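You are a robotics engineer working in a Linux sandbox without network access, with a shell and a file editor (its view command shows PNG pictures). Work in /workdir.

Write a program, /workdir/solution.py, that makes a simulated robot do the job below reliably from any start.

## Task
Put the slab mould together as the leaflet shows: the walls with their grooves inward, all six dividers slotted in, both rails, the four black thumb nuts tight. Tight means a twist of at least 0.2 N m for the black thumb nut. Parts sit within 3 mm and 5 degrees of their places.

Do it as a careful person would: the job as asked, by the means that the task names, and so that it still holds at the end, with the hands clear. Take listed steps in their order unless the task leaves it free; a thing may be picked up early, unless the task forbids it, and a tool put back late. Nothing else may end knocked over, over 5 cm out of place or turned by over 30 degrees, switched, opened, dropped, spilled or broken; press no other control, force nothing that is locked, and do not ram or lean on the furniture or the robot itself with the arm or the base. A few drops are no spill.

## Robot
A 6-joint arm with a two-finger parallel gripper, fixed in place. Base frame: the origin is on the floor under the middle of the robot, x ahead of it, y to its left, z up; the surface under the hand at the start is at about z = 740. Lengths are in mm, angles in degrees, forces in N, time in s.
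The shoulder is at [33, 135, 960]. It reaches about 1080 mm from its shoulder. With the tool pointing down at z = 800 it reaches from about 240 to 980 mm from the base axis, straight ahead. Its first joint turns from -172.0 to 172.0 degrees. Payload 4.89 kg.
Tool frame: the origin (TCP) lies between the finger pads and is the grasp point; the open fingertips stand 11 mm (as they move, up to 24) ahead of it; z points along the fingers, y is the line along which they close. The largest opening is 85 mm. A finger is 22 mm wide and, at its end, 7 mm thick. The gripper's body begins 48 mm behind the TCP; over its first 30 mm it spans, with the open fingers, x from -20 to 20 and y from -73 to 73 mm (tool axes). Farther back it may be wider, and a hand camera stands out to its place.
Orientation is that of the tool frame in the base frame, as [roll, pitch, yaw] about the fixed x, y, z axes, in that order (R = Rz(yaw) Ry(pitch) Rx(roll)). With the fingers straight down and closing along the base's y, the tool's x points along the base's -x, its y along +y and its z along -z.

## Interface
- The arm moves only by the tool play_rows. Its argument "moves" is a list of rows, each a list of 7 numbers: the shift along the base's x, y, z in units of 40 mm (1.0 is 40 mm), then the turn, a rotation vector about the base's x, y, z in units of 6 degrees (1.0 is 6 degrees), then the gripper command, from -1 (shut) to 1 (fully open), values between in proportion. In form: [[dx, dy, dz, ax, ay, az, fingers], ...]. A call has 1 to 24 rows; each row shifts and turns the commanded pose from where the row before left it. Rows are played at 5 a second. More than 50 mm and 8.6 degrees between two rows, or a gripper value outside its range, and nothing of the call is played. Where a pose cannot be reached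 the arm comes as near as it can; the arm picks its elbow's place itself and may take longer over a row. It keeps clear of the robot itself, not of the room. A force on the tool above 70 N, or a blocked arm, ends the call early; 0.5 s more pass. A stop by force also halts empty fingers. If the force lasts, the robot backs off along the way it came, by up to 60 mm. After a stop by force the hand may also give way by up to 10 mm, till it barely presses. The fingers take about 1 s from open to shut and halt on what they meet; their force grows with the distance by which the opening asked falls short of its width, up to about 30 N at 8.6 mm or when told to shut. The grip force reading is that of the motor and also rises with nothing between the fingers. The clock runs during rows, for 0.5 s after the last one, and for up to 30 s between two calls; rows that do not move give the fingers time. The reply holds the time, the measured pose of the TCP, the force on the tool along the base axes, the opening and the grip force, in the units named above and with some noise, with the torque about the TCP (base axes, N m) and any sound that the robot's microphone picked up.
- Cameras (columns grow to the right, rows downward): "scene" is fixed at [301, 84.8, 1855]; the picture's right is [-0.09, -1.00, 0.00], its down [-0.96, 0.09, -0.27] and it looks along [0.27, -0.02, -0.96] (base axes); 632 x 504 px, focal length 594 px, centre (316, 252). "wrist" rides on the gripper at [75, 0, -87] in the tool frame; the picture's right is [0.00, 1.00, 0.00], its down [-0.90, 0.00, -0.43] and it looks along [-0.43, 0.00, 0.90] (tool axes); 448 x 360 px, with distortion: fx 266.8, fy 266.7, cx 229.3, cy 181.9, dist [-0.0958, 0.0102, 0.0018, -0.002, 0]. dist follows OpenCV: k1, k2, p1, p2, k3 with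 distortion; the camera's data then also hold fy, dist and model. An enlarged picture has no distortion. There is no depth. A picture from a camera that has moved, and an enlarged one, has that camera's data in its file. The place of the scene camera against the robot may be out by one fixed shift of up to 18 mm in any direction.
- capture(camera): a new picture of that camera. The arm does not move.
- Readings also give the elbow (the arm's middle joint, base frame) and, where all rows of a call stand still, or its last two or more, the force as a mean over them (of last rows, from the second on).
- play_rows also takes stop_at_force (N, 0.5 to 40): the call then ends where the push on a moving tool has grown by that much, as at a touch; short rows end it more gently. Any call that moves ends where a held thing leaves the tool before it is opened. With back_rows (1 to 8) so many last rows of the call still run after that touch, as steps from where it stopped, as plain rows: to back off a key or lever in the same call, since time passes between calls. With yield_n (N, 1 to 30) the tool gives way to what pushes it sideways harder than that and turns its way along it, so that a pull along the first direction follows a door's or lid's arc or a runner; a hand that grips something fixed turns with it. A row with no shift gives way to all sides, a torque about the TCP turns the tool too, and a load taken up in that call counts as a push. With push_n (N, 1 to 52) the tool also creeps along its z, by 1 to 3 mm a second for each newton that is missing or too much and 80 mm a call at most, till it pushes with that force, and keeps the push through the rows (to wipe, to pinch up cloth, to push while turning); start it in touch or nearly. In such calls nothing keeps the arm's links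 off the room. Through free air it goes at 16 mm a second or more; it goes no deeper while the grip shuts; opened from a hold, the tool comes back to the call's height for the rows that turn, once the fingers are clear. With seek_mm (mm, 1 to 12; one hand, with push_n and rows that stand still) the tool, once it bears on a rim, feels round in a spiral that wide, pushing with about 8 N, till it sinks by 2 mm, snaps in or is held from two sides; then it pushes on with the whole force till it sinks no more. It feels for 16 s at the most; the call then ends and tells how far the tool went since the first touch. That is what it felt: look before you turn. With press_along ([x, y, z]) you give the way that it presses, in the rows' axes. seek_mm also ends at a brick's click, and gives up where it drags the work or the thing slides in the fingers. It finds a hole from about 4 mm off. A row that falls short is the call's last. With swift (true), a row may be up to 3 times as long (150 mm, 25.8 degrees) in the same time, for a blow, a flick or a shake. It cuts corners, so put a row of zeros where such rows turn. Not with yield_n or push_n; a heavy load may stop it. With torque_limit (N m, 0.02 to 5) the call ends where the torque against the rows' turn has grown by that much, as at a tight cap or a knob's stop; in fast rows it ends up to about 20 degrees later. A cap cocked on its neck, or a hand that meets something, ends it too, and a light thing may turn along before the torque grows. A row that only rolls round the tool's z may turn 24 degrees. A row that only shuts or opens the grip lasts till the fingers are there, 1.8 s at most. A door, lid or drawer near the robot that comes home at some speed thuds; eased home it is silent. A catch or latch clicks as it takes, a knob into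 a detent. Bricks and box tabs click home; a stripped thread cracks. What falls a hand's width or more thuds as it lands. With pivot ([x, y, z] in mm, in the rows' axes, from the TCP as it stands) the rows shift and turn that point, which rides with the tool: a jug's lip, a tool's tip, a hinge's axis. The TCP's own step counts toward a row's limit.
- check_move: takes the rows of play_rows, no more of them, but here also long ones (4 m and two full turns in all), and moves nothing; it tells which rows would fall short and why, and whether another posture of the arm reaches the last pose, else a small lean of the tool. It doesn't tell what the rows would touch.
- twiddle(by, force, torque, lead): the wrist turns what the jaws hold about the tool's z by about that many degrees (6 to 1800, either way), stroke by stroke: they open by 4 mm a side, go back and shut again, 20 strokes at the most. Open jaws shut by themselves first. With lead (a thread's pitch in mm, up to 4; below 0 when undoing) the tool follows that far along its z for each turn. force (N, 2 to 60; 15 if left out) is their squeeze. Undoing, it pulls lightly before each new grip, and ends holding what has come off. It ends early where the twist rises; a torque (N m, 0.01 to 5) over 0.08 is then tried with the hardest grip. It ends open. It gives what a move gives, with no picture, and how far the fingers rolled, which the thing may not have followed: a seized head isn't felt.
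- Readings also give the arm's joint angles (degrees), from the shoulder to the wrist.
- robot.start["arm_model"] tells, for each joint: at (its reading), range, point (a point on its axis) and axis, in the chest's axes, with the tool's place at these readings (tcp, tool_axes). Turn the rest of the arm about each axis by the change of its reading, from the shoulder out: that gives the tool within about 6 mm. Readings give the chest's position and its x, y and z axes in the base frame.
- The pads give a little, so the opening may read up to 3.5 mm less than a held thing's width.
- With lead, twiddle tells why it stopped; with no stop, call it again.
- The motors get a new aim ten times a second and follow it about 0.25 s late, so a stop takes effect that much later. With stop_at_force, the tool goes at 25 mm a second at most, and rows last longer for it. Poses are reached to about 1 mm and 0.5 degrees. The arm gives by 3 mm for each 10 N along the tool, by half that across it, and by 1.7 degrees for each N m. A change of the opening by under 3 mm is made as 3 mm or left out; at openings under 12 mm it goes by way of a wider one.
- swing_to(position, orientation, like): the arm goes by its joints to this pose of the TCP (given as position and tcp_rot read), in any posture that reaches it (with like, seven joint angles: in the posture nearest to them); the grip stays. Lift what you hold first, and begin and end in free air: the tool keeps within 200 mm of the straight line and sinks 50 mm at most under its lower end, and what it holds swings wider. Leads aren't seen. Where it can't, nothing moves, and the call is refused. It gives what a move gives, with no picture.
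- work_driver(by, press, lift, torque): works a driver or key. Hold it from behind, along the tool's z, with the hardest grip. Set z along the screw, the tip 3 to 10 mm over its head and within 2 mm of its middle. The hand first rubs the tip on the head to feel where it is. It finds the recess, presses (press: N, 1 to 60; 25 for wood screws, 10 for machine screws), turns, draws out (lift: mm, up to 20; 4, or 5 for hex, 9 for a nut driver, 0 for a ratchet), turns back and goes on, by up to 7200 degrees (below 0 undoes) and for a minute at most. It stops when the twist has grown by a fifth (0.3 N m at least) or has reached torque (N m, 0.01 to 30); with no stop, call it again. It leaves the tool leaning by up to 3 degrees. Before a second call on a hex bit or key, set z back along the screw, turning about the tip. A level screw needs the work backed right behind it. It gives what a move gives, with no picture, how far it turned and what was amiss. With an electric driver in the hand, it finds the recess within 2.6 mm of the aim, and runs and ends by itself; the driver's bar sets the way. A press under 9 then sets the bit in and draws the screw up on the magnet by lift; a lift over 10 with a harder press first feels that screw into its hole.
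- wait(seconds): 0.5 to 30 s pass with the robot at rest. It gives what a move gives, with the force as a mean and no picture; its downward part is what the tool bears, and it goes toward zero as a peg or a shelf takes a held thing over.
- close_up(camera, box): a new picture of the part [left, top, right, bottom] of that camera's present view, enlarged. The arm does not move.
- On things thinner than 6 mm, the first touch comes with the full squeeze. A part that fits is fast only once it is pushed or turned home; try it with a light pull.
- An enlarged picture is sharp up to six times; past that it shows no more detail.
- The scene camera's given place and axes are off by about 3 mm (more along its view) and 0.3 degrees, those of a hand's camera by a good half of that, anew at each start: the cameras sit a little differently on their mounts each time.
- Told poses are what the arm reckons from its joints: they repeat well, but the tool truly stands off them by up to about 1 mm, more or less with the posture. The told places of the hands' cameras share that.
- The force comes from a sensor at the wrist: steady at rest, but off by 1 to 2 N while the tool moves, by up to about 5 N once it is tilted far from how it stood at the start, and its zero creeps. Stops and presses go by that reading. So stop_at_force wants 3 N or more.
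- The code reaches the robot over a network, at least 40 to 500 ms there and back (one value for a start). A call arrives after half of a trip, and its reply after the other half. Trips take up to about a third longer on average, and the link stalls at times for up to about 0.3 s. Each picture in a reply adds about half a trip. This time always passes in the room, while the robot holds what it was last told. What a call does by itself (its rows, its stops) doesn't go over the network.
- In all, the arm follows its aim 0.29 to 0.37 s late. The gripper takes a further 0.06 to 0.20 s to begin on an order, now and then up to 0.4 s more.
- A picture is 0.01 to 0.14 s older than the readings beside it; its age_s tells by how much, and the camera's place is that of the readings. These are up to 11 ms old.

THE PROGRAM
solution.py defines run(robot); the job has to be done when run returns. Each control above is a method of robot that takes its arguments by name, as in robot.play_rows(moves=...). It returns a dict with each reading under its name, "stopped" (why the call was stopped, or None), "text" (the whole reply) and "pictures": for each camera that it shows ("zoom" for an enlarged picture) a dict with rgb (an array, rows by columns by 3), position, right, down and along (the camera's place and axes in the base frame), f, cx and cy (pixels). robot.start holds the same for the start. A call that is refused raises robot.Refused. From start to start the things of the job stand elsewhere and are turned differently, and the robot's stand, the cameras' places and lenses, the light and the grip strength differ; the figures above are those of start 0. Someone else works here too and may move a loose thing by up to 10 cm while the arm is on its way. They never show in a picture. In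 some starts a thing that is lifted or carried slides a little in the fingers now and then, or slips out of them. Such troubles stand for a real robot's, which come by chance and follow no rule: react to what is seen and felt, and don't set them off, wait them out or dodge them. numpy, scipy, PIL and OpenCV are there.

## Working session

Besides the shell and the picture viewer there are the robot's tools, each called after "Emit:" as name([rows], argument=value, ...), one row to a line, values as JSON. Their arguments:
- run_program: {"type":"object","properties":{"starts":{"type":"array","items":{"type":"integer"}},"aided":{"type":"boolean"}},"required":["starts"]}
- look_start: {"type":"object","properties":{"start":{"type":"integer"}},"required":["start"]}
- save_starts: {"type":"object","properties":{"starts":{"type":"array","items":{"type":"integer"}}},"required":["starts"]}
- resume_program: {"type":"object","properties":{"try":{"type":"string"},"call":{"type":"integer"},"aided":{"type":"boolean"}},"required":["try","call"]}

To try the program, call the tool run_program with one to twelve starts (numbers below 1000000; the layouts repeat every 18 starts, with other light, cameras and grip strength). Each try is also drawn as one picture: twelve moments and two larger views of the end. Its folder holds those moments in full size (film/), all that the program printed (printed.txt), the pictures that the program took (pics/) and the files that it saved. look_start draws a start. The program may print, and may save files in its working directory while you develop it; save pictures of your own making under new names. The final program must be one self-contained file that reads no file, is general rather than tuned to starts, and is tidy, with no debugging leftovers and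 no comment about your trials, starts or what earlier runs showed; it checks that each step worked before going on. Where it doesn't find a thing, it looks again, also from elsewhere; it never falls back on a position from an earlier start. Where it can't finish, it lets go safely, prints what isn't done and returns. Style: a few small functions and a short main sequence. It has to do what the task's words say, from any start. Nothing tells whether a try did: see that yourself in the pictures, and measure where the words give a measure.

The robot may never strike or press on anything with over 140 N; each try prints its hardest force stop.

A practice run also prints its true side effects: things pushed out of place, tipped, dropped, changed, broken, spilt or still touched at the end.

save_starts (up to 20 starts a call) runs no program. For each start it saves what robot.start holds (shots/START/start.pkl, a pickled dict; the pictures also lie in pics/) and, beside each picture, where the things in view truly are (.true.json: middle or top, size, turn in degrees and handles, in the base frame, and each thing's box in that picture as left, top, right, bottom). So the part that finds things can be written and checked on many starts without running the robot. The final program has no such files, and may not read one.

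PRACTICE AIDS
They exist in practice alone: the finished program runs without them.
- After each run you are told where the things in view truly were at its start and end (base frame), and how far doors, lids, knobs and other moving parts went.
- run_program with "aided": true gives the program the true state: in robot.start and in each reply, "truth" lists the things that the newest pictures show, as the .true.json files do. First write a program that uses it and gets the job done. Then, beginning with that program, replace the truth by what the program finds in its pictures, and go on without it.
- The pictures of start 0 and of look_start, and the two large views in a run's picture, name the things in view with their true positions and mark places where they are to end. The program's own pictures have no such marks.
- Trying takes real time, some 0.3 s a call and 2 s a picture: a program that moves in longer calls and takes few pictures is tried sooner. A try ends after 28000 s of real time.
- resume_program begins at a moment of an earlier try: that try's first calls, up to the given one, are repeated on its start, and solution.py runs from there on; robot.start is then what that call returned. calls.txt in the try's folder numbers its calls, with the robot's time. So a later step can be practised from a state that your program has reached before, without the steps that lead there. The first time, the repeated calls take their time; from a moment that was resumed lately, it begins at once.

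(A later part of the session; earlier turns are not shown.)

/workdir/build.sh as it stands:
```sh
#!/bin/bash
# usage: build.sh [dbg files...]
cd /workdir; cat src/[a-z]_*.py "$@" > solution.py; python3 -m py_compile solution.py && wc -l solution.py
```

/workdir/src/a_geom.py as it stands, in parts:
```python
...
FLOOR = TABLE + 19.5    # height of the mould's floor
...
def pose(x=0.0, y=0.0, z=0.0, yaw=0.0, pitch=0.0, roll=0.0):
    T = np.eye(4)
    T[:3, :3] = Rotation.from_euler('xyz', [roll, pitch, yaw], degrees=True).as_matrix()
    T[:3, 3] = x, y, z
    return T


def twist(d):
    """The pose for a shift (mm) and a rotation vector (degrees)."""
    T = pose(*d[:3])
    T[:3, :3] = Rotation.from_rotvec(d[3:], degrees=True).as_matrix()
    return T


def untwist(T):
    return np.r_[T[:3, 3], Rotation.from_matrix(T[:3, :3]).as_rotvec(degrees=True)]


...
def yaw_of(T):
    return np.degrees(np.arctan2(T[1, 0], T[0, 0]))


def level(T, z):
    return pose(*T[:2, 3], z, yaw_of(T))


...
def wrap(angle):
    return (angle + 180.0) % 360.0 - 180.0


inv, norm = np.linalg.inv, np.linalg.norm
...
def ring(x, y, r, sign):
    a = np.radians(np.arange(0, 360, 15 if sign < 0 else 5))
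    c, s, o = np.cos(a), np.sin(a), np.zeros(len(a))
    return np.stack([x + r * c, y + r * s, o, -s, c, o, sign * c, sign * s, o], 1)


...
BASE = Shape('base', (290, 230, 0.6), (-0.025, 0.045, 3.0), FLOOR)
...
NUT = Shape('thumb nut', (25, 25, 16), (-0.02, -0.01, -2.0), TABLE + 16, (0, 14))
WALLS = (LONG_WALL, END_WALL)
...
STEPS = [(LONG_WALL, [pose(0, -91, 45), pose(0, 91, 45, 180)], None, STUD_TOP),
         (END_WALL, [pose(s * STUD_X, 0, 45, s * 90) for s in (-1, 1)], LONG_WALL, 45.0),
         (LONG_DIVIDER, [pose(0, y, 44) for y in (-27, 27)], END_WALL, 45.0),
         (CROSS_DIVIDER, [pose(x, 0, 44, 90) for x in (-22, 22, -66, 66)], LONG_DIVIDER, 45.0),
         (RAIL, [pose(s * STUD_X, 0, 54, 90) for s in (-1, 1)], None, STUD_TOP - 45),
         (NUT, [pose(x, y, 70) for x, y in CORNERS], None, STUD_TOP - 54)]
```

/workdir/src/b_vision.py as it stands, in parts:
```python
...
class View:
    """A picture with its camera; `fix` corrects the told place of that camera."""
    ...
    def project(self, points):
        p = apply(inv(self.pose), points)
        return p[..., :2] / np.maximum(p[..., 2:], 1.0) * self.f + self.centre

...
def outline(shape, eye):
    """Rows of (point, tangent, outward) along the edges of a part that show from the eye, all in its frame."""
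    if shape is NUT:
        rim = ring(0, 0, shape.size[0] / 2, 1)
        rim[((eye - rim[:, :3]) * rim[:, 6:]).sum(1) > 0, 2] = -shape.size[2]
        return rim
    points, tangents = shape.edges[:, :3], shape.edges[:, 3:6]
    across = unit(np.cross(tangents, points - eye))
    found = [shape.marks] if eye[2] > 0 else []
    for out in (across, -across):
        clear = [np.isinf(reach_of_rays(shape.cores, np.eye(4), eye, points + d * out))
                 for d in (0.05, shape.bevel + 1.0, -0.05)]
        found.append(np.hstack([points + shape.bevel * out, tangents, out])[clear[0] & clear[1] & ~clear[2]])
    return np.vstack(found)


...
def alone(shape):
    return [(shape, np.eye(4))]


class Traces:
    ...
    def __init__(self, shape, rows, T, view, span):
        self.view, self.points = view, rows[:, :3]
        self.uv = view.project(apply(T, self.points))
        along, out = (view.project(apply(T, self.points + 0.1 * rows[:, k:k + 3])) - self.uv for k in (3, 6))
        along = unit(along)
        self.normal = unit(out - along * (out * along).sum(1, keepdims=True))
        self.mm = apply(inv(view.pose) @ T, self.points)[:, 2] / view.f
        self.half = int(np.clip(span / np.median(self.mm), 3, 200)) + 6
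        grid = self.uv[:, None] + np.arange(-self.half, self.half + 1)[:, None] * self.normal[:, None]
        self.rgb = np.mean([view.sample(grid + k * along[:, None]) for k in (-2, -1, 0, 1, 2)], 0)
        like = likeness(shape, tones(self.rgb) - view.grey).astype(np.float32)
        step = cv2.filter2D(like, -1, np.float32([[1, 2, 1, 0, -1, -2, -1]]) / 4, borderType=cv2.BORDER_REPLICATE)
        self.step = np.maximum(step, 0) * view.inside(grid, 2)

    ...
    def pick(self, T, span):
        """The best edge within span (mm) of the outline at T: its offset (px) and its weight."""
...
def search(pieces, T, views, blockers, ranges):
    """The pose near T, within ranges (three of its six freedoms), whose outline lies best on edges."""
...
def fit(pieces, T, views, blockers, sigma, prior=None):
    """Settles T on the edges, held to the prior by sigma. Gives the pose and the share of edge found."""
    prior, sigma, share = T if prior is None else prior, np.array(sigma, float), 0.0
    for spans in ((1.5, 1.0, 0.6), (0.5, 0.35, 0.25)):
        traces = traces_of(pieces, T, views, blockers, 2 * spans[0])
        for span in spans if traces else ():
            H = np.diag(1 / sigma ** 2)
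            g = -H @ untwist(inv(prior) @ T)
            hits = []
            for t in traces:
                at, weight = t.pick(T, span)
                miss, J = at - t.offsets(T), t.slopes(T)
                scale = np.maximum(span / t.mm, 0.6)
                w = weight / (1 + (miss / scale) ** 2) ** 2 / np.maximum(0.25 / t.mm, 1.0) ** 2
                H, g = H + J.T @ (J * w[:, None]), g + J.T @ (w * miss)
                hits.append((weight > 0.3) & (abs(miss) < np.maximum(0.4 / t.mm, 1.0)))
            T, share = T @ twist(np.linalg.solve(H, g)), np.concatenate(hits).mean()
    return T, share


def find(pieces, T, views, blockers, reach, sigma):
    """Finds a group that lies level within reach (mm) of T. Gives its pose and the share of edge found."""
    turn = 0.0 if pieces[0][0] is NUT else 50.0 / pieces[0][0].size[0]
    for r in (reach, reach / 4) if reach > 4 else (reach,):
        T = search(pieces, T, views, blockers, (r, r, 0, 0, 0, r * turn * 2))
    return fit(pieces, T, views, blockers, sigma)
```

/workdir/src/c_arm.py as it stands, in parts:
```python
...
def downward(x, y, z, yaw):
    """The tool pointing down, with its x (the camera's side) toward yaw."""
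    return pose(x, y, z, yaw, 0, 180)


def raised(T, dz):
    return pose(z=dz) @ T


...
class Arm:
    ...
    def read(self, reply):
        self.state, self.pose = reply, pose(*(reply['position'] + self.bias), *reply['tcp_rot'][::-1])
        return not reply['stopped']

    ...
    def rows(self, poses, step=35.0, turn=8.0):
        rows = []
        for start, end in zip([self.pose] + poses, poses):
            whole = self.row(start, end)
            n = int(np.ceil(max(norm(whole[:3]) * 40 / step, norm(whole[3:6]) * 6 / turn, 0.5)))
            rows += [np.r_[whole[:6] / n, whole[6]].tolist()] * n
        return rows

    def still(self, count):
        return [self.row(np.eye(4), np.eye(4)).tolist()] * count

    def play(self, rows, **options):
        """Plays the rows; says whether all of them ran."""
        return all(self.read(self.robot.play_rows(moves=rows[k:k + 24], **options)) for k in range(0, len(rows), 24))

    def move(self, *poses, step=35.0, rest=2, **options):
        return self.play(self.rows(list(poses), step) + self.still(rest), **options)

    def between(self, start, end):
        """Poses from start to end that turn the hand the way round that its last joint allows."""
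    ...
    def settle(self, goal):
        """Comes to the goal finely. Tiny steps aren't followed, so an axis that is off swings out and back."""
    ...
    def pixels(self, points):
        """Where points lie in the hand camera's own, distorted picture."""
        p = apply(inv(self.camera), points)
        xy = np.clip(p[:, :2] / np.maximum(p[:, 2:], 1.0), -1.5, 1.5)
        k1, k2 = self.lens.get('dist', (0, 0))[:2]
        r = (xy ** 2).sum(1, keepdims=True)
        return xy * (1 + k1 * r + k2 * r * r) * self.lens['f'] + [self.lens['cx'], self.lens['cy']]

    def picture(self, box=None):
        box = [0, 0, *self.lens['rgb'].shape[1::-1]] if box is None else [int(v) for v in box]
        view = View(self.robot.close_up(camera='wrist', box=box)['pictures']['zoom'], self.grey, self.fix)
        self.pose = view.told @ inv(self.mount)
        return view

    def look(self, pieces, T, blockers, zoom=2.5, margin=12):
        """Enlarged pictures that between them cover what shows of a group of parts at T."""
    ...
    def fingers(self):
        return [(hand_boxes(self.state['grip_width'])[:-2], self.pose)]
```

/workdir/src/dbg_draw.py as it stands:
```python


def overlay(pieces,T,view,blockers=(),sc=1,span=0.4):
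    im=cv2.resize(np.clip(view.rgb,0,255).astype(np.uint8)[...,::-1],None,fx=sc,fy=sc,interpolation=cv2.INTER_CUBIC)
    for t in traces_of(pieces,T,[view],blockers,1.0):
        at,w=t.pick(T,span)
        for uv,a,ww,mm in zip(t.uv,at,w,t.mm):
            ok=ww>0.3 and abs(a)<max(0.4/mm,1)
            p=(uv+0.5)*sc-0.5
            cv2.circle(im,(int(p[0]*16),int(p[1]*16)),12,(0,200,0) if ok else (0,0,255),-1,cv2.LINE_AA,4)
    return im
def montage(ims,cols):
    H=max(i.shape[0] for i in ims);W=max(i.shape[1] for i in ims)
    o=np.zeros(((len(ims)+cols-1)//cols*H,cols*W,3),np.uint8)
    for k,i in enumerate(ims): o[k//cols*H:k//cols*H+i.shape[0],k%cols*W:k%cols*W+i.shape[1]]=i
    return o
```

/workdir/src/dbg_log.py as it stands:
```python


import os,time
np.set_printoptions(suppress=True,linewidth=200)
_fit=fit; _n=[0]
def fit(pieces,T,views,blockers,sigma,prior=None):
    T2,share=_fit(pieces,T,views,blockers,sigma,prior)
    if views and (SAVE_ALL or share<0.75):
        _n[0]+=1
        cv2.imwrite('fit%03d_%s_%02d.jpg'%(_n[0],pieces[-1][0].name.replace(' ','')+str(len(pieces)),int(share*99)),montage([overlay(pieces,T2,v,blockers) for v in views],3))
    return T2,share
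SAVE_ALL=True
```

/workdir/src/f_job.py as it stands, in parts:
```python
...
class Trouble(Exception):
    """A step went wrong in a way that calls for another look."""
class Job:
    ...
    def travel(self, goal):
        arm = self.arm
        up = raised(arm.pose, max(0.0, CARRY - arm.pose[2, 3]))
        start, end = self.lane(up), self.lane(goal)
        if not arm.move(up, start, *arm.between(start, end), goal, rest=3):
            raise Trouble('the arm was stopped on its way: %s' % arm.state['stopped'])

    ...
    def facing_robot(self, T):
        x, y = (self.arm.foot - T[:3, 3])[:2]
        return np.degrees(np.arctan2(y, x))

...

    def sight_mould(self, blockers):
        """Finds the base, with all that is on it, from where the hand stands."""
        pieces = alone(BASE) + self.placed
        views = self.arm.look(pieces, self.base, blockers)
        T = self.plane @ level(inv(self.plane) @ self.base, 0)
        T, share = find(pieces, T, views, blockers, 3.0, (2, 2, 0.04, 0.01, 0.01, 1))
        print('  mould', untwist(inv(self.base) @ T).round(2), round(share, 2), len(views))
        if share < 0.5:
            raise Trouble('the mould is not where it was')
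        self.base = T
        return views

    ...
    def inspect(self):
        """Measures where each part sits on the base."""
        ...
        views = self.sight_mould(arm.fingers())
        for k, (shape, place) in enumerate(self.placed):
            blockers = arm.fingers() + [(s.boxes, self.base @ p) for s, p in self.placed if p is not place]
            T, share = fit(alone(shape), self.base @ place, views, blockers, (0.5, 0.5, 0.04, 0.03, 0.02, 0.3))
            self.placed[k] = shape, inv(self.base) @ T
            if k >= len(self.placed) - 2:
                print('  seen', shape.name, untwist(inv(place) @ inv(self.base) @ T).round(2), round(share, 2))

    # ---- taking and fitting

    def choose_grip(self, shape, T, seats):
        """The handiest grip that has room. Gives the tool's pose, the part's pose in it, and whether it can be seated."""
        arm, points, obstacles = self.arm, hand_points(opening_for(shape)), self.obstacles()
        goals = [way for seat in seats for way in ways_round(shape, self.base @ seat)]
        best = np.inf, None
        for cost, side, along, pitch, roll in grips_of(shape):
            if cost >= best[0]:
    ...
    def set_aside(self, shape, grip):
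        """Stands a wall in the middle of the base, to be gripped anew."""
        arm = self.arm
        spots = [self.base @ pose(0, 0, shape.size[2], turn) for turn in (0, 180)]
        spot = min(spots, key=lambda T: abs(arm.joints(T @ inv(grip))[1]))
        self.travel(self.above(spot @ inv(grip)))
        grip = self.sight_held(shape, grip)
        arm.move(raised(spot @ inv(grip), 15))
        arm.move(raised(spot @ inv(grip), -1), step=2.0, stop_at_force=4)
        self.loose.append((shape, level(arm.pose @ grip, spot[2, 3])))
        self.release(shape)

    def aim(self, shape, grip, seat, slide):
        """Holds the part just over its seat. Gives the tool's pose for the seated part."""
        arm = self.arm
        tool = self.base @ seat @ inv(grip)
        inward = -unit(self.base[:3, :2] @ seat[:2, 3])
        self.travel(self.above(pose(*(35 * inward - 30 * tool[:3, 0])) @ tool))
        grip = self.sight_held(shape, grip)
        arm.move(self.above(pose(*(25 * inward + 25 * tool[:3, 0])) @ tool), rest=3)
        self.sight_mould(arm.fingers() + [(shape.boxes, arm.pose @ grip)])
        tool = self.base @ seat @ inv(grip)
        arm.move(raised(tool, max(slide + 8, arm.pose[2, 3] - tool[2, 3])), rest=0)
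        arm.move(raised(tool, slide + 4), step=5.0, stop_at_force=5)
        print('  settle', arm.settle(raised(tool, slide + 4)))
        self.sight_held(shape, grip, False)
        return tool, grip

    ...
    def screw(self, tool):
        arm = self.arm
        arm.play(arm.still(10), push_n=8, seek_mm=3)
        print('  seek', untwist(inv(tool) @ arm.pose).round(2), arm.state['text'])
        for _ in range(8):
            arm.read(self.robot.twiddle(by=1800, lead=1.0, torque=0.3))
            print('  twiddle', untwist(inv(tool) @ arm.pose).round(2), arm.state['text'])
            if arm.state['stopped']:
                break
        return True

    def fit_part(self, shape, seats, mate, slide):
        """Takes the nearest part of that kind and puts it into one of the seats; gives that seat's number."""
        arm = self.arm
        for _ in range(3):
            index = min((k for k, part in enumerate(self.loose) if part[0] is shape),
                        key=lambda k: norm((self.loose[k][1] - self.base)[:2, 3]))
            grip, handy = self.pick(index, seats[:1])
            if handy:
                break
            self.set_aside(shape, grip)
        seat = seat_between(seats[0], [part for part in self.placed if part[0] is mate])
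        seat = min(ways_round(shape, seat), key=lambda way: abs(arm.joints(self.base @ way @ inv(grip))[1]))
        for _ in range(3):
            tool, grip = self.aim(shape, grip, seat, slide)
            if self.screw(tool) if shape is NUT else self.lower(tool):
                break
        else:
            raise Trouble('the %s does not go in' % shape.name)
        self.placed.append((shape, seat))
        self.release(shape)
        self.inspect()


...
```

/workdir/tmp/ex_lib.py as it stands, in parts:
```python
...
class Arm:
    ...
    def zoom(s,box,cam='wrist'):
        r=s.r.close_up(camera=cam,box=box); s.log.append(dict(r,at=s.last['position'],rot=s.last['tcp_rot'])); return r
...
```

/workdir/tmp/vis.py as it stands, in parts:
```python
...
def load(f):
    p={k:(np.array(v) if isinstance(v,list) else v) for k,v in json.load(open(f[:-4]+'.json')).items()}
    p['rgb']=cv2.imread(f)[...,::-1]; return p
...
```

View /workdir/tmp/m0.png

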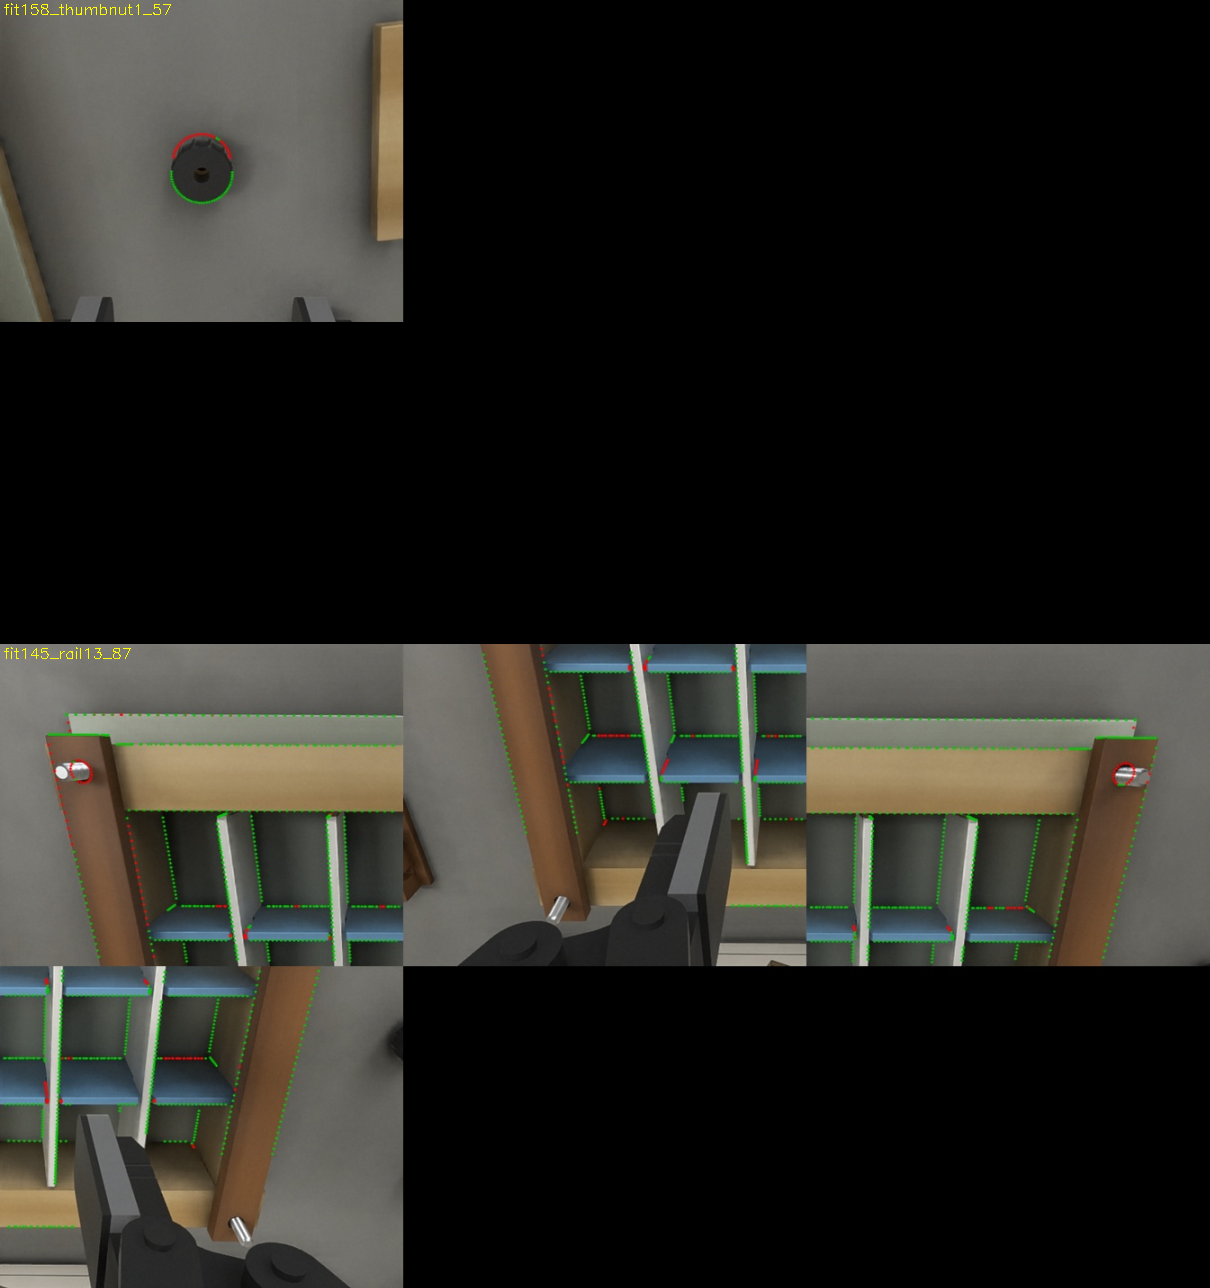

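```bash
cd /workdir; cat > src/dbg_nut.py <<'E'


import pickle
def resumed(robot):
    now=robot.start
    robot.start=pickle.load(open('/workdir/shots/4/start.pkl','rb'))
    job=Job(robot); arm=job.arm
    arm.fix=twist([-1.17,-0.95,-3.76,0.07,0.11,-0.18]); arm.mount[:3,3]=[75.08,0.05,-87.65]; arm.bias=np.array([.9,0,0])
    arm.read(robot.wait(seconds=0.5)); arm.opening=arm.state['grip_width']
    job.base=job.plane=pose(578,-226,FLOOR,-92)@twist([0,0,0,.1,.05,0]); job.boards=[pose(758,-218,740,-92.7)]
    job.placed=[(s,seat) for s,seats,_,_ in STEPS[:5] for seat in seats]
    job.loose=[(NUT,pose(x,y,NUT.rest)) for x,y in ((608,1),(701,41),(732,139),(820,63))]
    return job
def run(robot):
    job=resumed(robot); arm=job.arm
    N=job.loose[2][1]
    for k,p in enumerate((40,55)):
        T=N@pose(yaw=170)@pose(pitch=p)@downward(0,0,150,0)
        arm.move(raised(arm.pose,30),*arm.between(raised(arm.pose,30),T),rest=4)
        uv=arm.pixels(N[None,:3,3])[0]
        v=arm.picture([uv[0]-37,uv[1]-30,uv[0]+37,uv[1]+30])
        pickle.dump(v.__dict__,open('nut%d.pkl'%k,'wb'))
E
./build.sh src/dbg_nut.py
```

```text
807 solution.py
```

Emit:
resume_program(try="014_start4", call=505, aided=true)

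```text
start 4: the program ran to its end; ended at 734 s after 5 calls; force stops 0; side effects: none; picture: runs/015_start4/film.png
truly, at the start (base frame, mm): slab mould base middle [578.0, -226.0, 784.0], turned -92.0 degrees; long wall middle [345.0, -136.0, 762.0], turned 62.0 degrees; end wall middle [435.0, -542.0, 762.0], turned -122.0 degrees; long divider middle [661.0, -527.0, 769.0], turned -91.0 degrees; clamp rail middle [587.0, 142.0, 756.0], turned -94.0 degrees; long wall middle [391.0, 137.0, 762.0], turned 170.0 degrees; end wall middle [851.0, -522.0, 762.0], turned 138.0 degrees; long divider middle [695.0, -528.0, 769.0], turned -91.0 degrees; clamp rail middle [641.0, 138.0, 756.0], turned -94.0 degrees; cross divider middle [525.0, -526.0, 769.0], turned -91.0 degrees; cross divider middle [559.0, -526.0, 769.0], turned -91.0 degrees; cross divider middle [593.0, -527.0, 769.0], turned -91.0 degrees; cross divider middle [627.0, -527.0, 769.0], turned -91.0 degrees; black thumb nut middle [732.0, 139.0, 748.0], turned -111.0 degrees; black thumb nut middle [820.0, 63.0, 748.0], turned -93.0 degrees; black thumb nut middle [608.0, 1.0, 748.0], turned -11.0 degrees
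truly, at the end (base frame, mm): slab mould base middle [578.0, -226.0, 784.0], turned -92.0 degrees; long wall middle [487.0, -223.0, 782.0], turned 88.0 degrees; long divider middle [552.0, -226.0, 782.0], turned -92.0 degrees; clamp rail middle [582.0, -111.0, 809.0], turned 177.0 degrees; long wall middle [669.0, -231.0, 782.0], turned -92.0 degrees; end wall middle [574.0, -343.0, 782.0], turned 178.0 degrees; long divider middle [606.0, -228.0, 782.0], turned -92.0 degrees; clamp rail middle [573.0, -343.0, 809.0], turned 178.0 degrees; cross divider middle [577.0, -293.0, 782.0], turned -1.0 degrees; cross divider middle [580.0, -205.0, 782.0], turned -2.0 degrees; cross divider middle [578.0, -249.0, 782.0], turned -2.0 degrees; cross divider middle [582.0, -162.0, 782.0], turned -2.0 degrees; black thumb nut middle [732.0, 139.0, 748.0], turned -111.0 degrees; black thumb nut middle [820.0, 63.0, 748.0], turned -93.0 degrees; black thumb nut middle [608.0, 1.0, 748.0], turned -11.0 degrees; black thumb nut middle [701.0, 39.0, 748.0], turned -20.0 degrees
```

```bash
cd /workdir; python3 - <<'E'
import pickle
for f in ('a_geom','b_vision'): exec(open(f'src/{f}.py').read())
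ims=[]
for k in (0,1):
    v=View.__new__(View); v.__dict__=pickle.load(open(f'runs/015_start4/nut{k}.pkl','rb'))
    im=cv2.resize((255*(v.rgb/255)**0.6).astype(np.uint8)[...,::-1],None,fx=1.5,fy=1.5,interpolation=cv2.INTER_CUBIC)
    for z,r,c in ((756,12.5,(0,255,0)),(748,12.5,(0,255,255)),(740,7,(0,0,255))):
        for p in v.project(ring(732,139,r,1)[::2,:3]+[0,0,z]): cv2.circle(im,tuple((p*1.5).astype(int)),1,c,-1)
    ims.append(im)
cv2.imwrite('tmp/a.png',np.hstack(ims))
E
```

```text
(no output)
```

View /workdir/tmp/a.png

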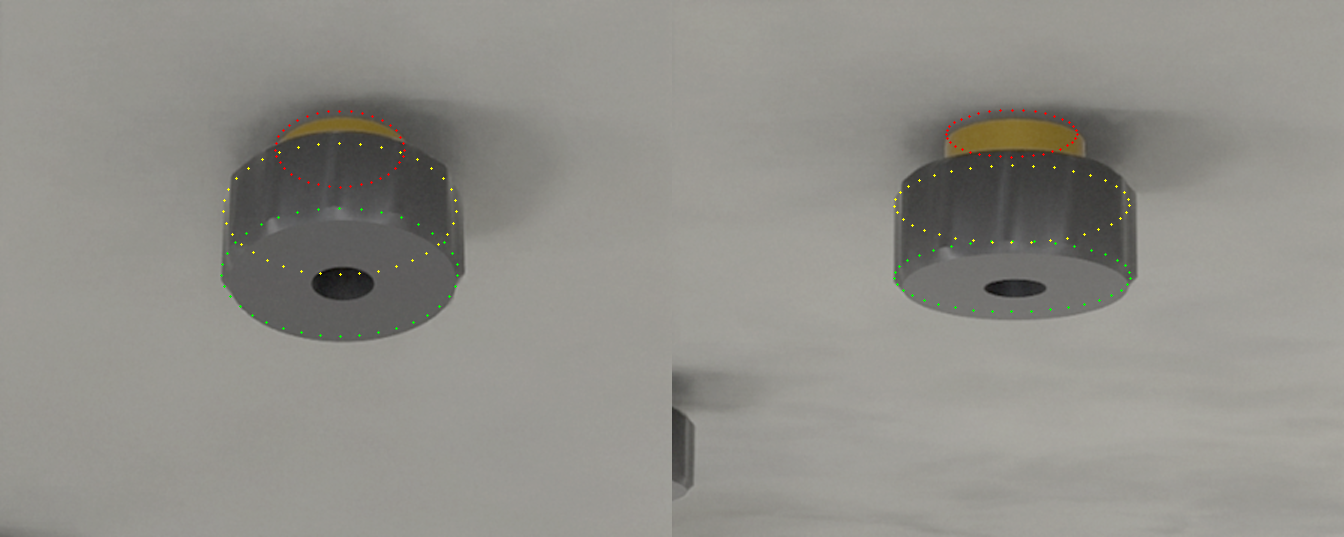

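```bash
cd /workdir; python3 - <<'E'
s=open('src/b_vision.py').read()
s=s.replace('''        rim = ring(0, 0, shape.size[0] / 2, 1)
        rim[((eye - rim[:, :3]) * rim[:, 6:]).sum(1) > 0, 2] = -shape.size[2]
        return rim
''','''        rim = ring(0, 0, shape.size[0] / 2, 1)
        rim[:, 2] = np.where(((eye - rim[:, :3]) * rim[:, 6:]).sum(1) > 0, -10.0, -1.0)
        return np.vstack([rim, ring(0, 0, 3.15, 1)])
''')
open('src/b_vision.py','w').write(s)
s=open('src/dbg_nut.py').read()
s=s[:s.index('def run')]+'''def run(robot):
    job=resumed(robot); arm=job.arm
    job.inspect()
    shape,seats,mate,slide=STEPS[5]
    for k in range(2):
        print(shape.name, k, job.arm.state['clock'])
        job.fit_part(shape, seats[k:], mate, slide)
'''
open('src/dbg_nut.py','w').write(s)
s=open('src/f_job.py').read()
s=s.replace('''        arm.play(arm.still(10), push_n=8, seek_mm=3)
        print('  seek', untwist(inv(tool) @ arm.pose).round(2), arm.state['text'])
''','''        arm.move(raised(arm.pose, -15), step=1.0, rest=0, stop_at_force=4)
        print('  touch', untwist(inv(tool) @ arm.pose).round(2), arm.state['text'])
''')
open('src/f_job.py','w').write(s)
E
./build.sh src/dbg_draw.py src/dbg_log.py src/dbg_nut.py
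```

```text
833 solution.py
```

Emit:
resume_program(try="014_start4", call=505, aided=true)

```text
start 4: the program crashed; ended at 731 s after 6 calls; force stops 0; side effects: none; picture: runs/016_start4/film.png
truly, at the start (base frame, mm): slab mould base middle [578.0, -226.0, 784.0], turned -92.0 degrees; long wall middle [345.0, -136.0, 762.0], turned 62.0 degrees; end wall middle [435.0, -542.0, 762.0], turned -122.0 degrees; long divider middle [661.0, -527.0, 769.0], turned -91.0 degrees; clamp rail middle [587.0, 142.0, 756.0], turned -94.0 degrees; long wall middle [391.0, 137.0, 762.0], turned 170.0 degrees; end wall middle [851.0, -522.0, 762.0], turned 138.0 degrees; long divider middle [695.0, -528.0, 769.0], turned -91.0 degrees; clamp rail middle [641.0, 138.0, 756.0], turned -94.0 degrees; cross divider middle [525.0, -526.0, 769.0], turned -91.0 degrees; cross divider middle [559.0, -526.0, 769.0], turned -91.0 degrees; cross divider middle [593.0, -527.0, 769.0], turned -91.0 degrees; cross divider middle [627.0, -527.0, 769.0], turned -91.0 degrees; black thumb nut middle [732.0, 139.0, 748.0], turned -111.0 degrees; black thumb nut middle [820.0, 63.0, 748.0], turned -93.0 degrees; black thumb nut middle [608.0, 1.0, 748.0], turned -11.0 degrees
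truly, at the end (base frame, mm): slab mould base middle [578.0, -226.0, 784.0], turned -92.0 degrees; long wall middle [487.0, -223.0, 782.0], turned 88.0 degrees; end wall middle [584.0, -110.0, 782.0], turned -2.0 degrees; long divider middle [552.0, -226.0, 782.0], turned -92.0 degrees; clamp rail middle [582.0, -111.0, 809.0], turned 177.0 degrees; long wall middle [669.0, -231.0, 782.0], turned -92.0 degrees; end wall middle [574.0, -343.0, 782.0], turned 178.0 degrees; long divider middle [606.0, -228.0, 782.0], turned -92.0 degrees; clamp rail middle [573.0, -343.0, 809.0], turned 178.0 degrees; cross divider middle [577.0, -293.0, 782.0], turned -1.0 degrees; cross divider middle [580.0, -205.0, 782.0], turned -2.0 degrees; cross divider middle [578.0, -249.0, 782.0], turned -2.0 degrees; cross divider middle [582.0, -162.0, 782.0], turned -2.0 degrees; black thumb nut middle [732.0, 139.0, 748.0], turned -111.0 degrees; black thumb nut middle [820.0, 63.0, 748.0], turned -93.0 degrees; black thumb nut middle [608.0, 1.0, 748.0], turned -11.0 degrees
  mould [ 1.05  2.25 -0.    0.    0.01  0.39] 0.44 4
Traceback (most recent call last):
  File "solution.py", line 829, in run
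    job.inspect()
    ~~~~~~~~~~~^^
  File "solution.py", line 644, in inspect
    views = self.sight_mould(arm.fingers())
  File "solution.py", line 616, in sight_mould
    raise Trouble('the mould is not where it was')
<run_path>.Trouble: the mould is not where it was
```

```bash
cd /workdir; grep -v -e "^joint" -e "^elbow" -e "^chest" -e "^joints" runs/016_start4/printed.txt | sed 's/  */ /g' | cut -c1-330 | head -70
```

```text
 mould [ 1.05 2.25 -0. 0. 0.01 0.39] 0.44 4
Traceback (most recent call last):
 File "solution.py", line 829, in run
 job.inspect()
 ~~~~~~~~~~~^^
 File "solution.py", line 644, in inspect
 views = self.sight_mould(arm.fingers())
 File "solution.py", line 616, in sight_mould
 raise Trouble('the mould is not where it was')
<run_path>.Trouble: the mould is not where it was
```

```bash
cd /workdir/runs/016_start4; cp fit001*.jpg ../../tmp/a.jpg; grep -c . printed.txt; grep "mould" ../014_start4/printed.txt | tail -3
```

```text
14
  mould [-0.32  0.32 -0.04  0.    0.    0.03] 0.88 4
  mould [-0.14 -0.31  0.24 -0.    0.01 -0.01] 0.88 4
  mould [ 0.05  0.02 -0.14  0.01 -0.01  0.02] 0.89 4
```

View /workdir/tmp/a.jpg

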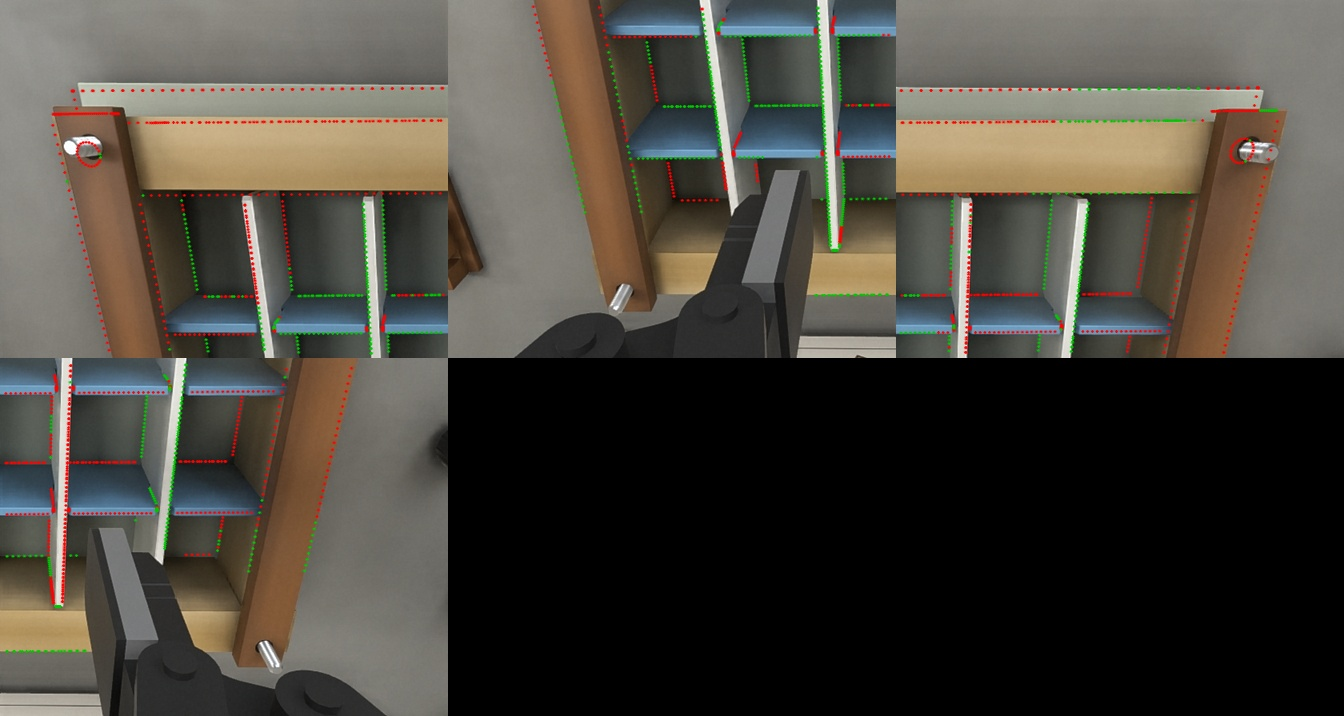

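```bash
cd /workdir; python3 - <<'E'
s=open('src/f_job.py').read()
a=s.index("    def sight_mould"); b=s.index("    # ---- taking and fitting")
s=s[:a]+'''    def sight_mould(self, blockers, kinds=(), everything=False):
        """Finds the base from where the hand stands, by its own edges and those of the given kinds of parts."""
        pieces = alone(BASE) + [part for part in self.placed if part[0] in kinds]
        views = self.arm.look(alone(BASE) + self.placed if everything else pieces, self.base, blockers)
        blockers = blockers + [(s.boxes, self.base @ place) for s, place in self.placed if s not in kinds]
        T = self.plane @ level(inv(self.plane) @ self.base, 0)
        T, share = find(pieces, T, views, blockers, 4.0, (2, 2, 0.3 if everything else 0.04, 0.01, 0.01, 1))
        print('  mould', untwist(inv(self.base) @ T).round(2), round(share, 2), len(views))
        if share < 0.55:
            raise Trouble('the mould is not where it was')
        self.base = T
        return views

    def sight_held(self, shape, grip):
        """Finds how the part sits in the fingers: its pose in the tool's frame."""
        arm, blockers = self.arm, self.arm.fingers()
        if abs(arm.state['grip_width'] + 1.0 - shape.size[1]) > 3.0:
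            raise Trouble('the %s is not in the fingers' % shape.name)
        views = arm.look(alone(shape), arm.pose @ grip, blockers, margin=25)
        was, swing = arm.pose @ grip, 0.01 if shape is NUT else 1.0
        firm, share = fit(alone(shape), was, views, blockers, (1, 0.3, 0.02, 0.02, 0.01, 0.3 * swing))
        T = was @ pose(z=-5)
        for r in (10.0, 3.0):
            T = search(alone(shape), T, views, blockers, (r, 0, r, 0, 0 if shape is NUT else r, 0))
        T, better = fit(alone(shape), T, views, blockers, (3, 0.3, 3, 0.02, 3 * swing, 0.3 * swing))
        slid = abs(untwist(inv(was) @ T))
        print('  held', untwist(inv(was) @ firm).round(2), round(share, 2), untwist(inv(was) @ T).round(2), round(better, 2), arm.state['grip_width'], arm.state['clock'])
        if max(share, better) < 0.5:
            raise Trouble('the %s does not show in the fingers' % shape.name)
        return inv(arm.pose) @ (T if max(slid[0], slid[2], slid[4] * 1.5) > 2 and better > share - 0.02 else firm)

    def inspect(self):
        """Measures where each part sits on the base."""
        arm = self.arm
        yaw = min((yaw_of(self.base) + k for k in (-90, 90)), key=lambda a: abs(wrap(a - self.facing_robot(self.base))))
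        self.travel(downward(*self.base[:2, 3], 995, yaw) @ pose(25))
        views = self.sight_mould(arm.fingers(), everything=True)
        for k, (shape, place) in enumerate(self.placed):
            blockers = arm.fingers() + [(s.boxes, self.base @ p) for s, p in self.placed if p is not place]
            T, share = find(alone(shape), self.base @ place, views, blockers, 1.5, (0.5, 0.5, 0.02, 0.02, 0.01, 0.3))
            self.placed[k] = shape, inv(self.base) @ T
            if k >= len(self.placed) - 1 or len(self.placed) > 11:
                print('  seen', shape.name, self.placed[k][1][:3, 3].round(2), yaw_of(self.placed[k][1]).round(2), round(share, 2))

'''+s[b:]
s=s.replace("def aim(self, shape, grip, seat, slide):","def aim(self, shape, grip, seat, mate, slide):").replace("self.aim(shape, grip, seat, slide)","self.aim(shape, grip, seat, mate, slide)")
s=s.replace("self.sight_mould(arm.fingers() + [(shape.boxes, arm.pose @ grip)])","self.sight_mould(arm.fingers() + [(shape.boxes, arm.pose @ grip)], WALLS + (mate,) if mate else ())")
s=s.replace("self.sight_held(shape, grip, False)","self.sight_held(shape, grip)")
s=s.replace("print('  settle', arm.settle(raised(tool, slide + 4)))","print('  settle', *[np.round(v, 2) for v in arm.settle(raised(tool, slide + 4))])")
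open('src/f_job.py','w').write(s)
E
./build.sh src/dbg_draw.py src/dbg_log.py src/dbg_nut.py
```

```text
833 solution.py
```

Emit:
resume_program(try="014_start4", call=505, aided=true)

```text
start 4: the program crashed; ended at 737 s after 8 calls; force stops 0; side effects: none; picture: runs/017_start4/film.png
truly, at the start (base frame, mm): slab mould base middle [578.0, -226.0, 784.0], turned -92.0 degrees; long wall middle [345.0, -136.0, 762.0], turned 62.0 degrees; end wall middle [435.0, -542.0, 762.0], turned -122.0 degrees; long divider middle [661.0, -527.0, 769.0], turned -91.0 degrees; clamp rail middle [587.0, 142.0, 756.0], turned -94.0 degrees; long wall middle [391.0, 137.0, 762.0], turned 170.0 degrees; end wall middle [851.0, -522.0, 762.0], turned 138.0 degrees; long divider middle [695.0, -528.0, 769.0], turned -91.0 degrees; clamp rail middle [641.0, 138.0, 756.0], turned -94.0 degrees; cross divider middle [525.0, -526.0, 769.0], turned -91.0 degrees; cross divider middle [559.0, -526.0, 769.0], turned -91.0 degrees; cross divider middle [593.0, -527.0, 769.0], turned -91.0 degrees; cross divider middle [627.0, -527.0, 769.0], turned -91.0 degrees; black thumb nut middle [732.0, 139.0, 748.0], turned -111.0 degrees; black thumb nut middle [820.0, 63.0, 748.0], turned -93.0 degrees; black thumb nut middle [608.0, 1.0, 748.0], turned -11.0 degrees
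truly, at the end (base frame, mm): slab mould base middle [578.0, -226.0, 784.0], turned -92.0 degrees; long wall middle [487.0, -223.0, 782.0], turned 88.0 degrees; end wall middle [584.0, -110.0, 782.0], turned -2.0 degrees; long divider middle [552.0, -226.0, 782.0], turned -92.0 degrees; clamp rail middle [582.0, -111.0, 809.0], turned 177.0 degrees; long wall middle [669.0, -231.0, 782.0], turned -92.0 degrees; end wall middle [574.0, -343.0, 782.0], turned 178.0 degrees; long divider middle [606.0, -228.0, 782.0], turned -92.0 degrees; clamp rail middle [573.0, -343.0, 809.0], turned 178.0 degrees; cross divider middle [577.0, -293.0, 782.0], turned -1.0 degrees; cross divider middle [580.0, -205.0, 782.0], turned -2.0 degrees; cross divider middle [578.0, -249.0, 782.0], turned -2.0 degrees; cross divider middle [582.0, -162.0, 782.0], turned -2.0 degrees; black thumb nut middle [732.0, 139.0, 748.0], turned -111.0 degrees; black thumb nut middle [820.0, 63.0, 748.0], turned -93.0 degrees; black thumb nut middle [608.0, 1.0, 748.0], turned -11.0 degrees
  mould [-0.16  1.11 -0.02  0.    0.   -0.33] 1.0 4
  seen long wall [  1.08 -90.73  45.  ] 0.07 1.0
  seen long wall [ 0.75 92.17 45.  ] 180.0 0.97
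  seen end wall [-116.12    0.     45.  ] -89.88 0.97
  seen end wall [117.53   0.    45.  ] 90.05 1.0
  seen long divider [  2.07 -25.3   44.  ] 0.05 0.82
  seen long divider [ 1.23 28.87 44.  ] 0.17 0.82
  seen cross divider [-21.35   0.96  44.  ] 90.8 0.93
  seen cross divider [23.22  1.23 44.  ] 90.75 0.9
  seen cross divider [-64.83   1.76  44.  ] 90.76 0.98
  seen cross divider [67.09  1.8  44.  ] 91.49 1.0
  seen rail [-115.7    -0.69   54.  ] 89.85 0.86
  seen rail [116.85   0.43  54.  ] 90.19 0.8
thumb nut 0 729.5
  grip (180, 0, 0, 0, np.float64(8.0), True)
  loose [ 2.02 -0.76 -0.08  0.   -0.    0.  ] 0.57 1
Traceback (most recent call last):
  File "solution.py", line 833, in run
    job.fit_part(shape, seats[k:], mate, slide)
    ~~~~~~~~~~~~^^^^^^^^^^^^^^^^^^^^^^^^^^^^^^^
  File "solution.py", line 761, in fit_part
    grip, handy = self.pick(index, seats[:1])
                  ~~~~~~~~~^^^^^^^^^^^^^^^^^^
  File "solution.py", line 686, in pick
    raise Trouble('the %s is not where it was' % shape.name)
<run_path>.Trouble: the thumb nut is not where it was
```

```bash
cd /workdir; grep -v -e "^joint" -e "^elbow" -e "^chest" -e "^joints" -e "^position" -e "^tcp_rot" runs/017_start4/printed.txt | sed 's/  */ /g' | cut -c1-330 | head -64
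```

```text
 mould [-0.16 1.11 -0.02 0. 0. -0.33] 1.0 4
 seen long wall [ 1.08 -90.73 45. ] 0.07 1.0
 seen long wall [ 0.75 92.17 45. ] 180.0 0.97
 seen end wall [-116.12 0. 45. ] -89.88 0.97
 seen end wall [117.53 0. 45. ] 90.05 1.0
 seen long divider [ 2.07 -25.3 44. ] 0.05 0.82
 seen long divider [ 1.23 28.87 44. ] 0.17 0.82
 seen cross divider [-21.35 0.96 44. ] 90.8 0.93
 seen cross divider [23.22 1.23 44. ] 90.75 0.9
 seen cross divider [-64.83 1.76 44. ] 90.76 0.98
 seen cross divider [67.09 1.8 44. ] 91.49 1.0
 seen rail [-115.7 -0.69 54. ] 89.85 0.86
 seen rail [116.85 0.43 54. ] 90.19 0.8
thumb nut 0 729.5
 grip (180, 0, 0, 0, np.float64(8.0), True)
 loose [ 2.02 -0.76 -0.08 0. -0. 0. ] 0.57 1
Traceback (most recent call last):
 File "solution.py", line 833, in run
 job.fit_part(shape, seats[k:], mate, slide)
 ~~~~~~~~~~~~^^^^^^^^^^^^^^^^^^^^^^^^^^^^^^^
 File "solution.py", line 761, in fit_part
 grip, handy = self.pick(index, seats[:1])
 ~~~~~~~~~^^^^^^^^^^^^^^^^^^
 File "solution.py", line 686, in pick
 raise Trouble('the %s is not where it was' % shape.name)
<run_path>.Trouble: the thumb nut is not where it was
```

```bash
cd /workdir/runs/017_start4; python3 - <<'E'
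import cv2,glob,numpy as np
a=cv2.imread(glob.glob('fit001*')[0]); b=cv2.imread(glob.glob('fit*thumb*')[0])
a[358:,448:896]=cv2.resize(b[120:260,140:315],(448,358),interpolation=cv2.INTER_CUBIC)
c=cv2.imread(sorted(glob.glob('pics/*zoom.png'))[-1]); a[358:,896:]=cv2.resize((255*(c[120:260,140:315]/255)**.6).astype(np.uint8),(448,358),interpolation=cv2.INTER_CUBIC)
cv2.imwrite('../../tmp/a.png',a)
E
```

```text
(no output)
```

View /workdir/tmp/a.png

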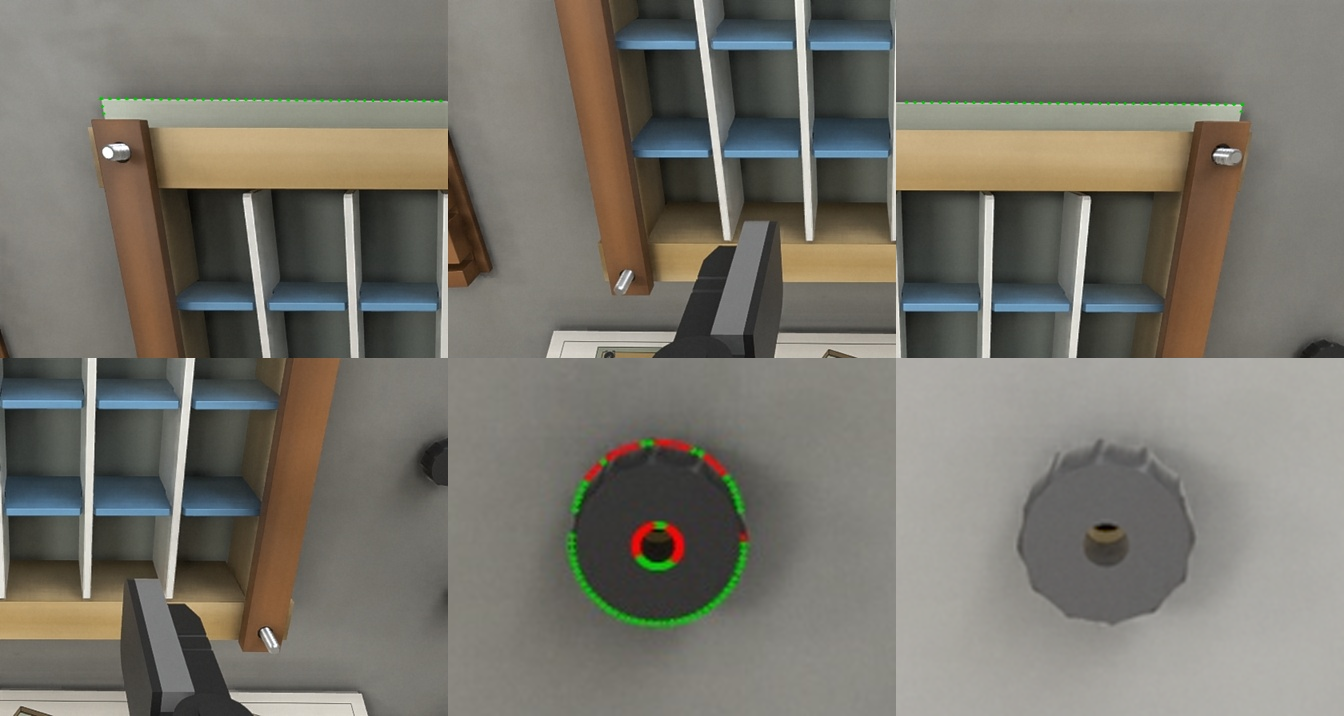

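```bash
cd /workdir; python3 - <<'E'
s=open('src/b_vision.py').read()
s=s.replace("        return np.vstack([rim, ring(0, 0, 3.15, 1)])\n","        return rim\n")
s=s.replace("self.view, self.points = view, rows[:, :3]\n","self.view, self.points, self.slack = view, rows[:, :3], 0.5 * (shape is NUT)\n")
s=s.replace("at, weight = t.pick(T, span)","at, weight = t.pick(T, span + t.slack)")
s=s.replace("scale = np.maximum(span / t.mm, 0.6)","scale = np.maximum((span + 2 * t.slack) / t.mm, 0.6)")
s=s.replace("np.maximum(0.4 / t.mm, 1.0)))","np.maximum((0.4 + t.slack) / t.mm, 1.0)))")
open('src/b_vision.py','w').write(s)
E
./build.sh src/dbg_draw.py src/dbg_log.py src/dbg_nut.py
```

```text
833 solution.py
```

Emit:
resume_program(try="014_start4", call=505, aided=true)

```text
start 4: the program crashed; ended at 754 s after 19 calls; force stops 0; side effects: slab nut is still touched; picture: runs/018_start4/film.png
truly, at the start (base frame, mm): slab mould base middle [578.0, -226.0, 784.0], turned -92.0 degrees; long wall middle [345.0, -136.0, 762.0], turned 62.0 degrees; end wall middle [435.0, -542.0, 762.0], turned -122.0 degrees; long divider middle [661.0, -527.0, 769.0], turned -91.0 degrees; clamp rail middle [587.0, 142.0, 756.0], turned -94.0 degrees; long wall middle [391.0, 137.0, 762.0], turned 170.0 degrees; end wall middle [851.0, -522.0, 762.0], turned 138.0 degrees; long divider middle [695.0, -528.0, 769.0], turned -91.0 degrees; clamp rail middle [641.0, 138.0, 756.0], turned -94.0 degrees; cross divider middle [525.0, -526.0, 769.0], turned -91.0 degrees; cross divider middle [559.0, -526.0, 769.0], turned -91.0 degrees; cross divider middle [593.0, -527.0, 769.0], turned -91.0 degrees; cross divider middle [627.0, -527.0, 769.0], turned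 -91.0 degrees; black thumb nut middle [732.0, 139.0, 748.0], turned -111.0 degrees; black thumb nut middle [820.0, 63.0, 748.0], turned -93.0 degrees; black thumb nut middle [608.0, 1.0, 748.0], turned -11.0 degrees
truly, at the end (base frame, mm): slab mould base middle [578.0, -226.0, 784.0], turned -92.0 degrees; long wall middle [487.0, -223.0, 782.0], turned 88.0 degrees; end wall middle [584.0, -110.0, 782.0], turned -2.0 degrees; long divider middle [552.0, -226.0, 782.0], turned -92.0 degrees; clamp rail middle [582.0, -111.0, 809.0], turned 177.0 degrees; long wall middle [669.0, -231.0, 782.0], turned -92.0 degrees; end wall middle [574.0, -343.0, 782.0], turned 178.0 degrees; long divider middle [606.0, -228.0, 782.0], turned -92.0 degrees; clamp rail middle [573.0, -343.0, 809.0], turned 178.0 degrees; cross divider middle [577.0, -293.0, 782.0], turned -1.0 degrees; cross divider middle [580.0, -205.0, 782.0], turned -2.0 degrees; cross divider middle [578.0, -249.0, 782.0], turned -2.0 degrees; cross divider middle [582.0, -162.0, 782.0], turned -2.0 degrees; black thumb nut middle [732.0, 139.0, 748.0], turned -111.0 degrees; black thumb nut middle [820.0, 63.0, 748.0], turned -93.0 degrees; black thumb nut middle [629.0, -311.0, 878.0], turned -46.0 degrees
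  mould [-0.16  1.11 -0.02  0.    0.   -0.33] 1.0 4
  seen long wall [  1.08 -90.73  45.  ] 0.07 1.0
  seen long wall [ 0.75 92.17 45.  ] 180.0 0.97
  seen end wall [-116.12    0.     45.  ] -89.88 0.97
  seen end wall [117.53   0.    45.  ] 90.05 1.0
  seen long divider [  2.07 -25.3   44.  ] 0.05 0.82
  seen long divider [ 1.23 28.87 44.  ] 0.17 0.82
  seen cross divider [-21.35   0.96  44.  ] 90.8 0.93
  seen cross divider [23.22  1.23 44.  ] 90.75 0.9
  seen cross divider [-64.83   1.76  44.  ] 90.76 0.98
  seen cross divider [67.09  1.8  44.  ] 91.49 1.0
  seen rail [-115.7    -0.69   54.  ] 89.85 0.86
  seen rail [116.85   0.43  54.  ] 90.19 0.8
thumb nut 0 729.5
  grip (180, 0, 0, 0, np.float64(8.0), True)
  loose [ 2.37 -0.71 -0.58 -0.   -0.01  0.  ] 1.0 1
  grip (180, 0, 0, 0, np.float64(8.0), True)
  closed 25.1 [-0.3, -0.4, 0.2] 26.6
  held [ 1.24 -0.25  0.01  0.   -0.   -0.  ] 0.89 [-2.32 -0.32  4.62 -0.    0.   -0.  ] 1.0 25.1 750.6
  mould [-0.    0.    0.02 -0.   -0.    0.  ] 0.0 4
Traceback (most recent call last):
  File "solution.py", line 833, in run
    job.fit_part(shape, seats[k:], mate, slide)
    ~~~~~~~~~~~~^^^^^^^^^^^^^^^^^^^^^^^^^^^^^^^
  File "solution.py", line 768, in fit_part
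    tool, grip = self.aim(shape, grip, seat, mate, slide)
                 ~~~~~~~~^^^^^^^^^^^^^^^^^^^^^^^^^^^^^^^^
  File "solution.py", line 725, in aim
    self.sight_mould(arm.fingers() + [(shape.boxes, arm.pose @ grip)], WALLS + (mate,) if mate else ())
    ~~~~~~~~~~~~~~~~^^^^^^^^^^^^^^^^^^^^^^^^^^^^^^^^^^^^^^^^^^^^^^^^^^^^^^^^^^^^^^^^^^^^^^^^^^^^^^^^^^^
  File "solution.py", line 617, in sight_mould
    raise Trouble('the mould is not where it was')
<run_path>.Trouble: the mould is not where it was
```

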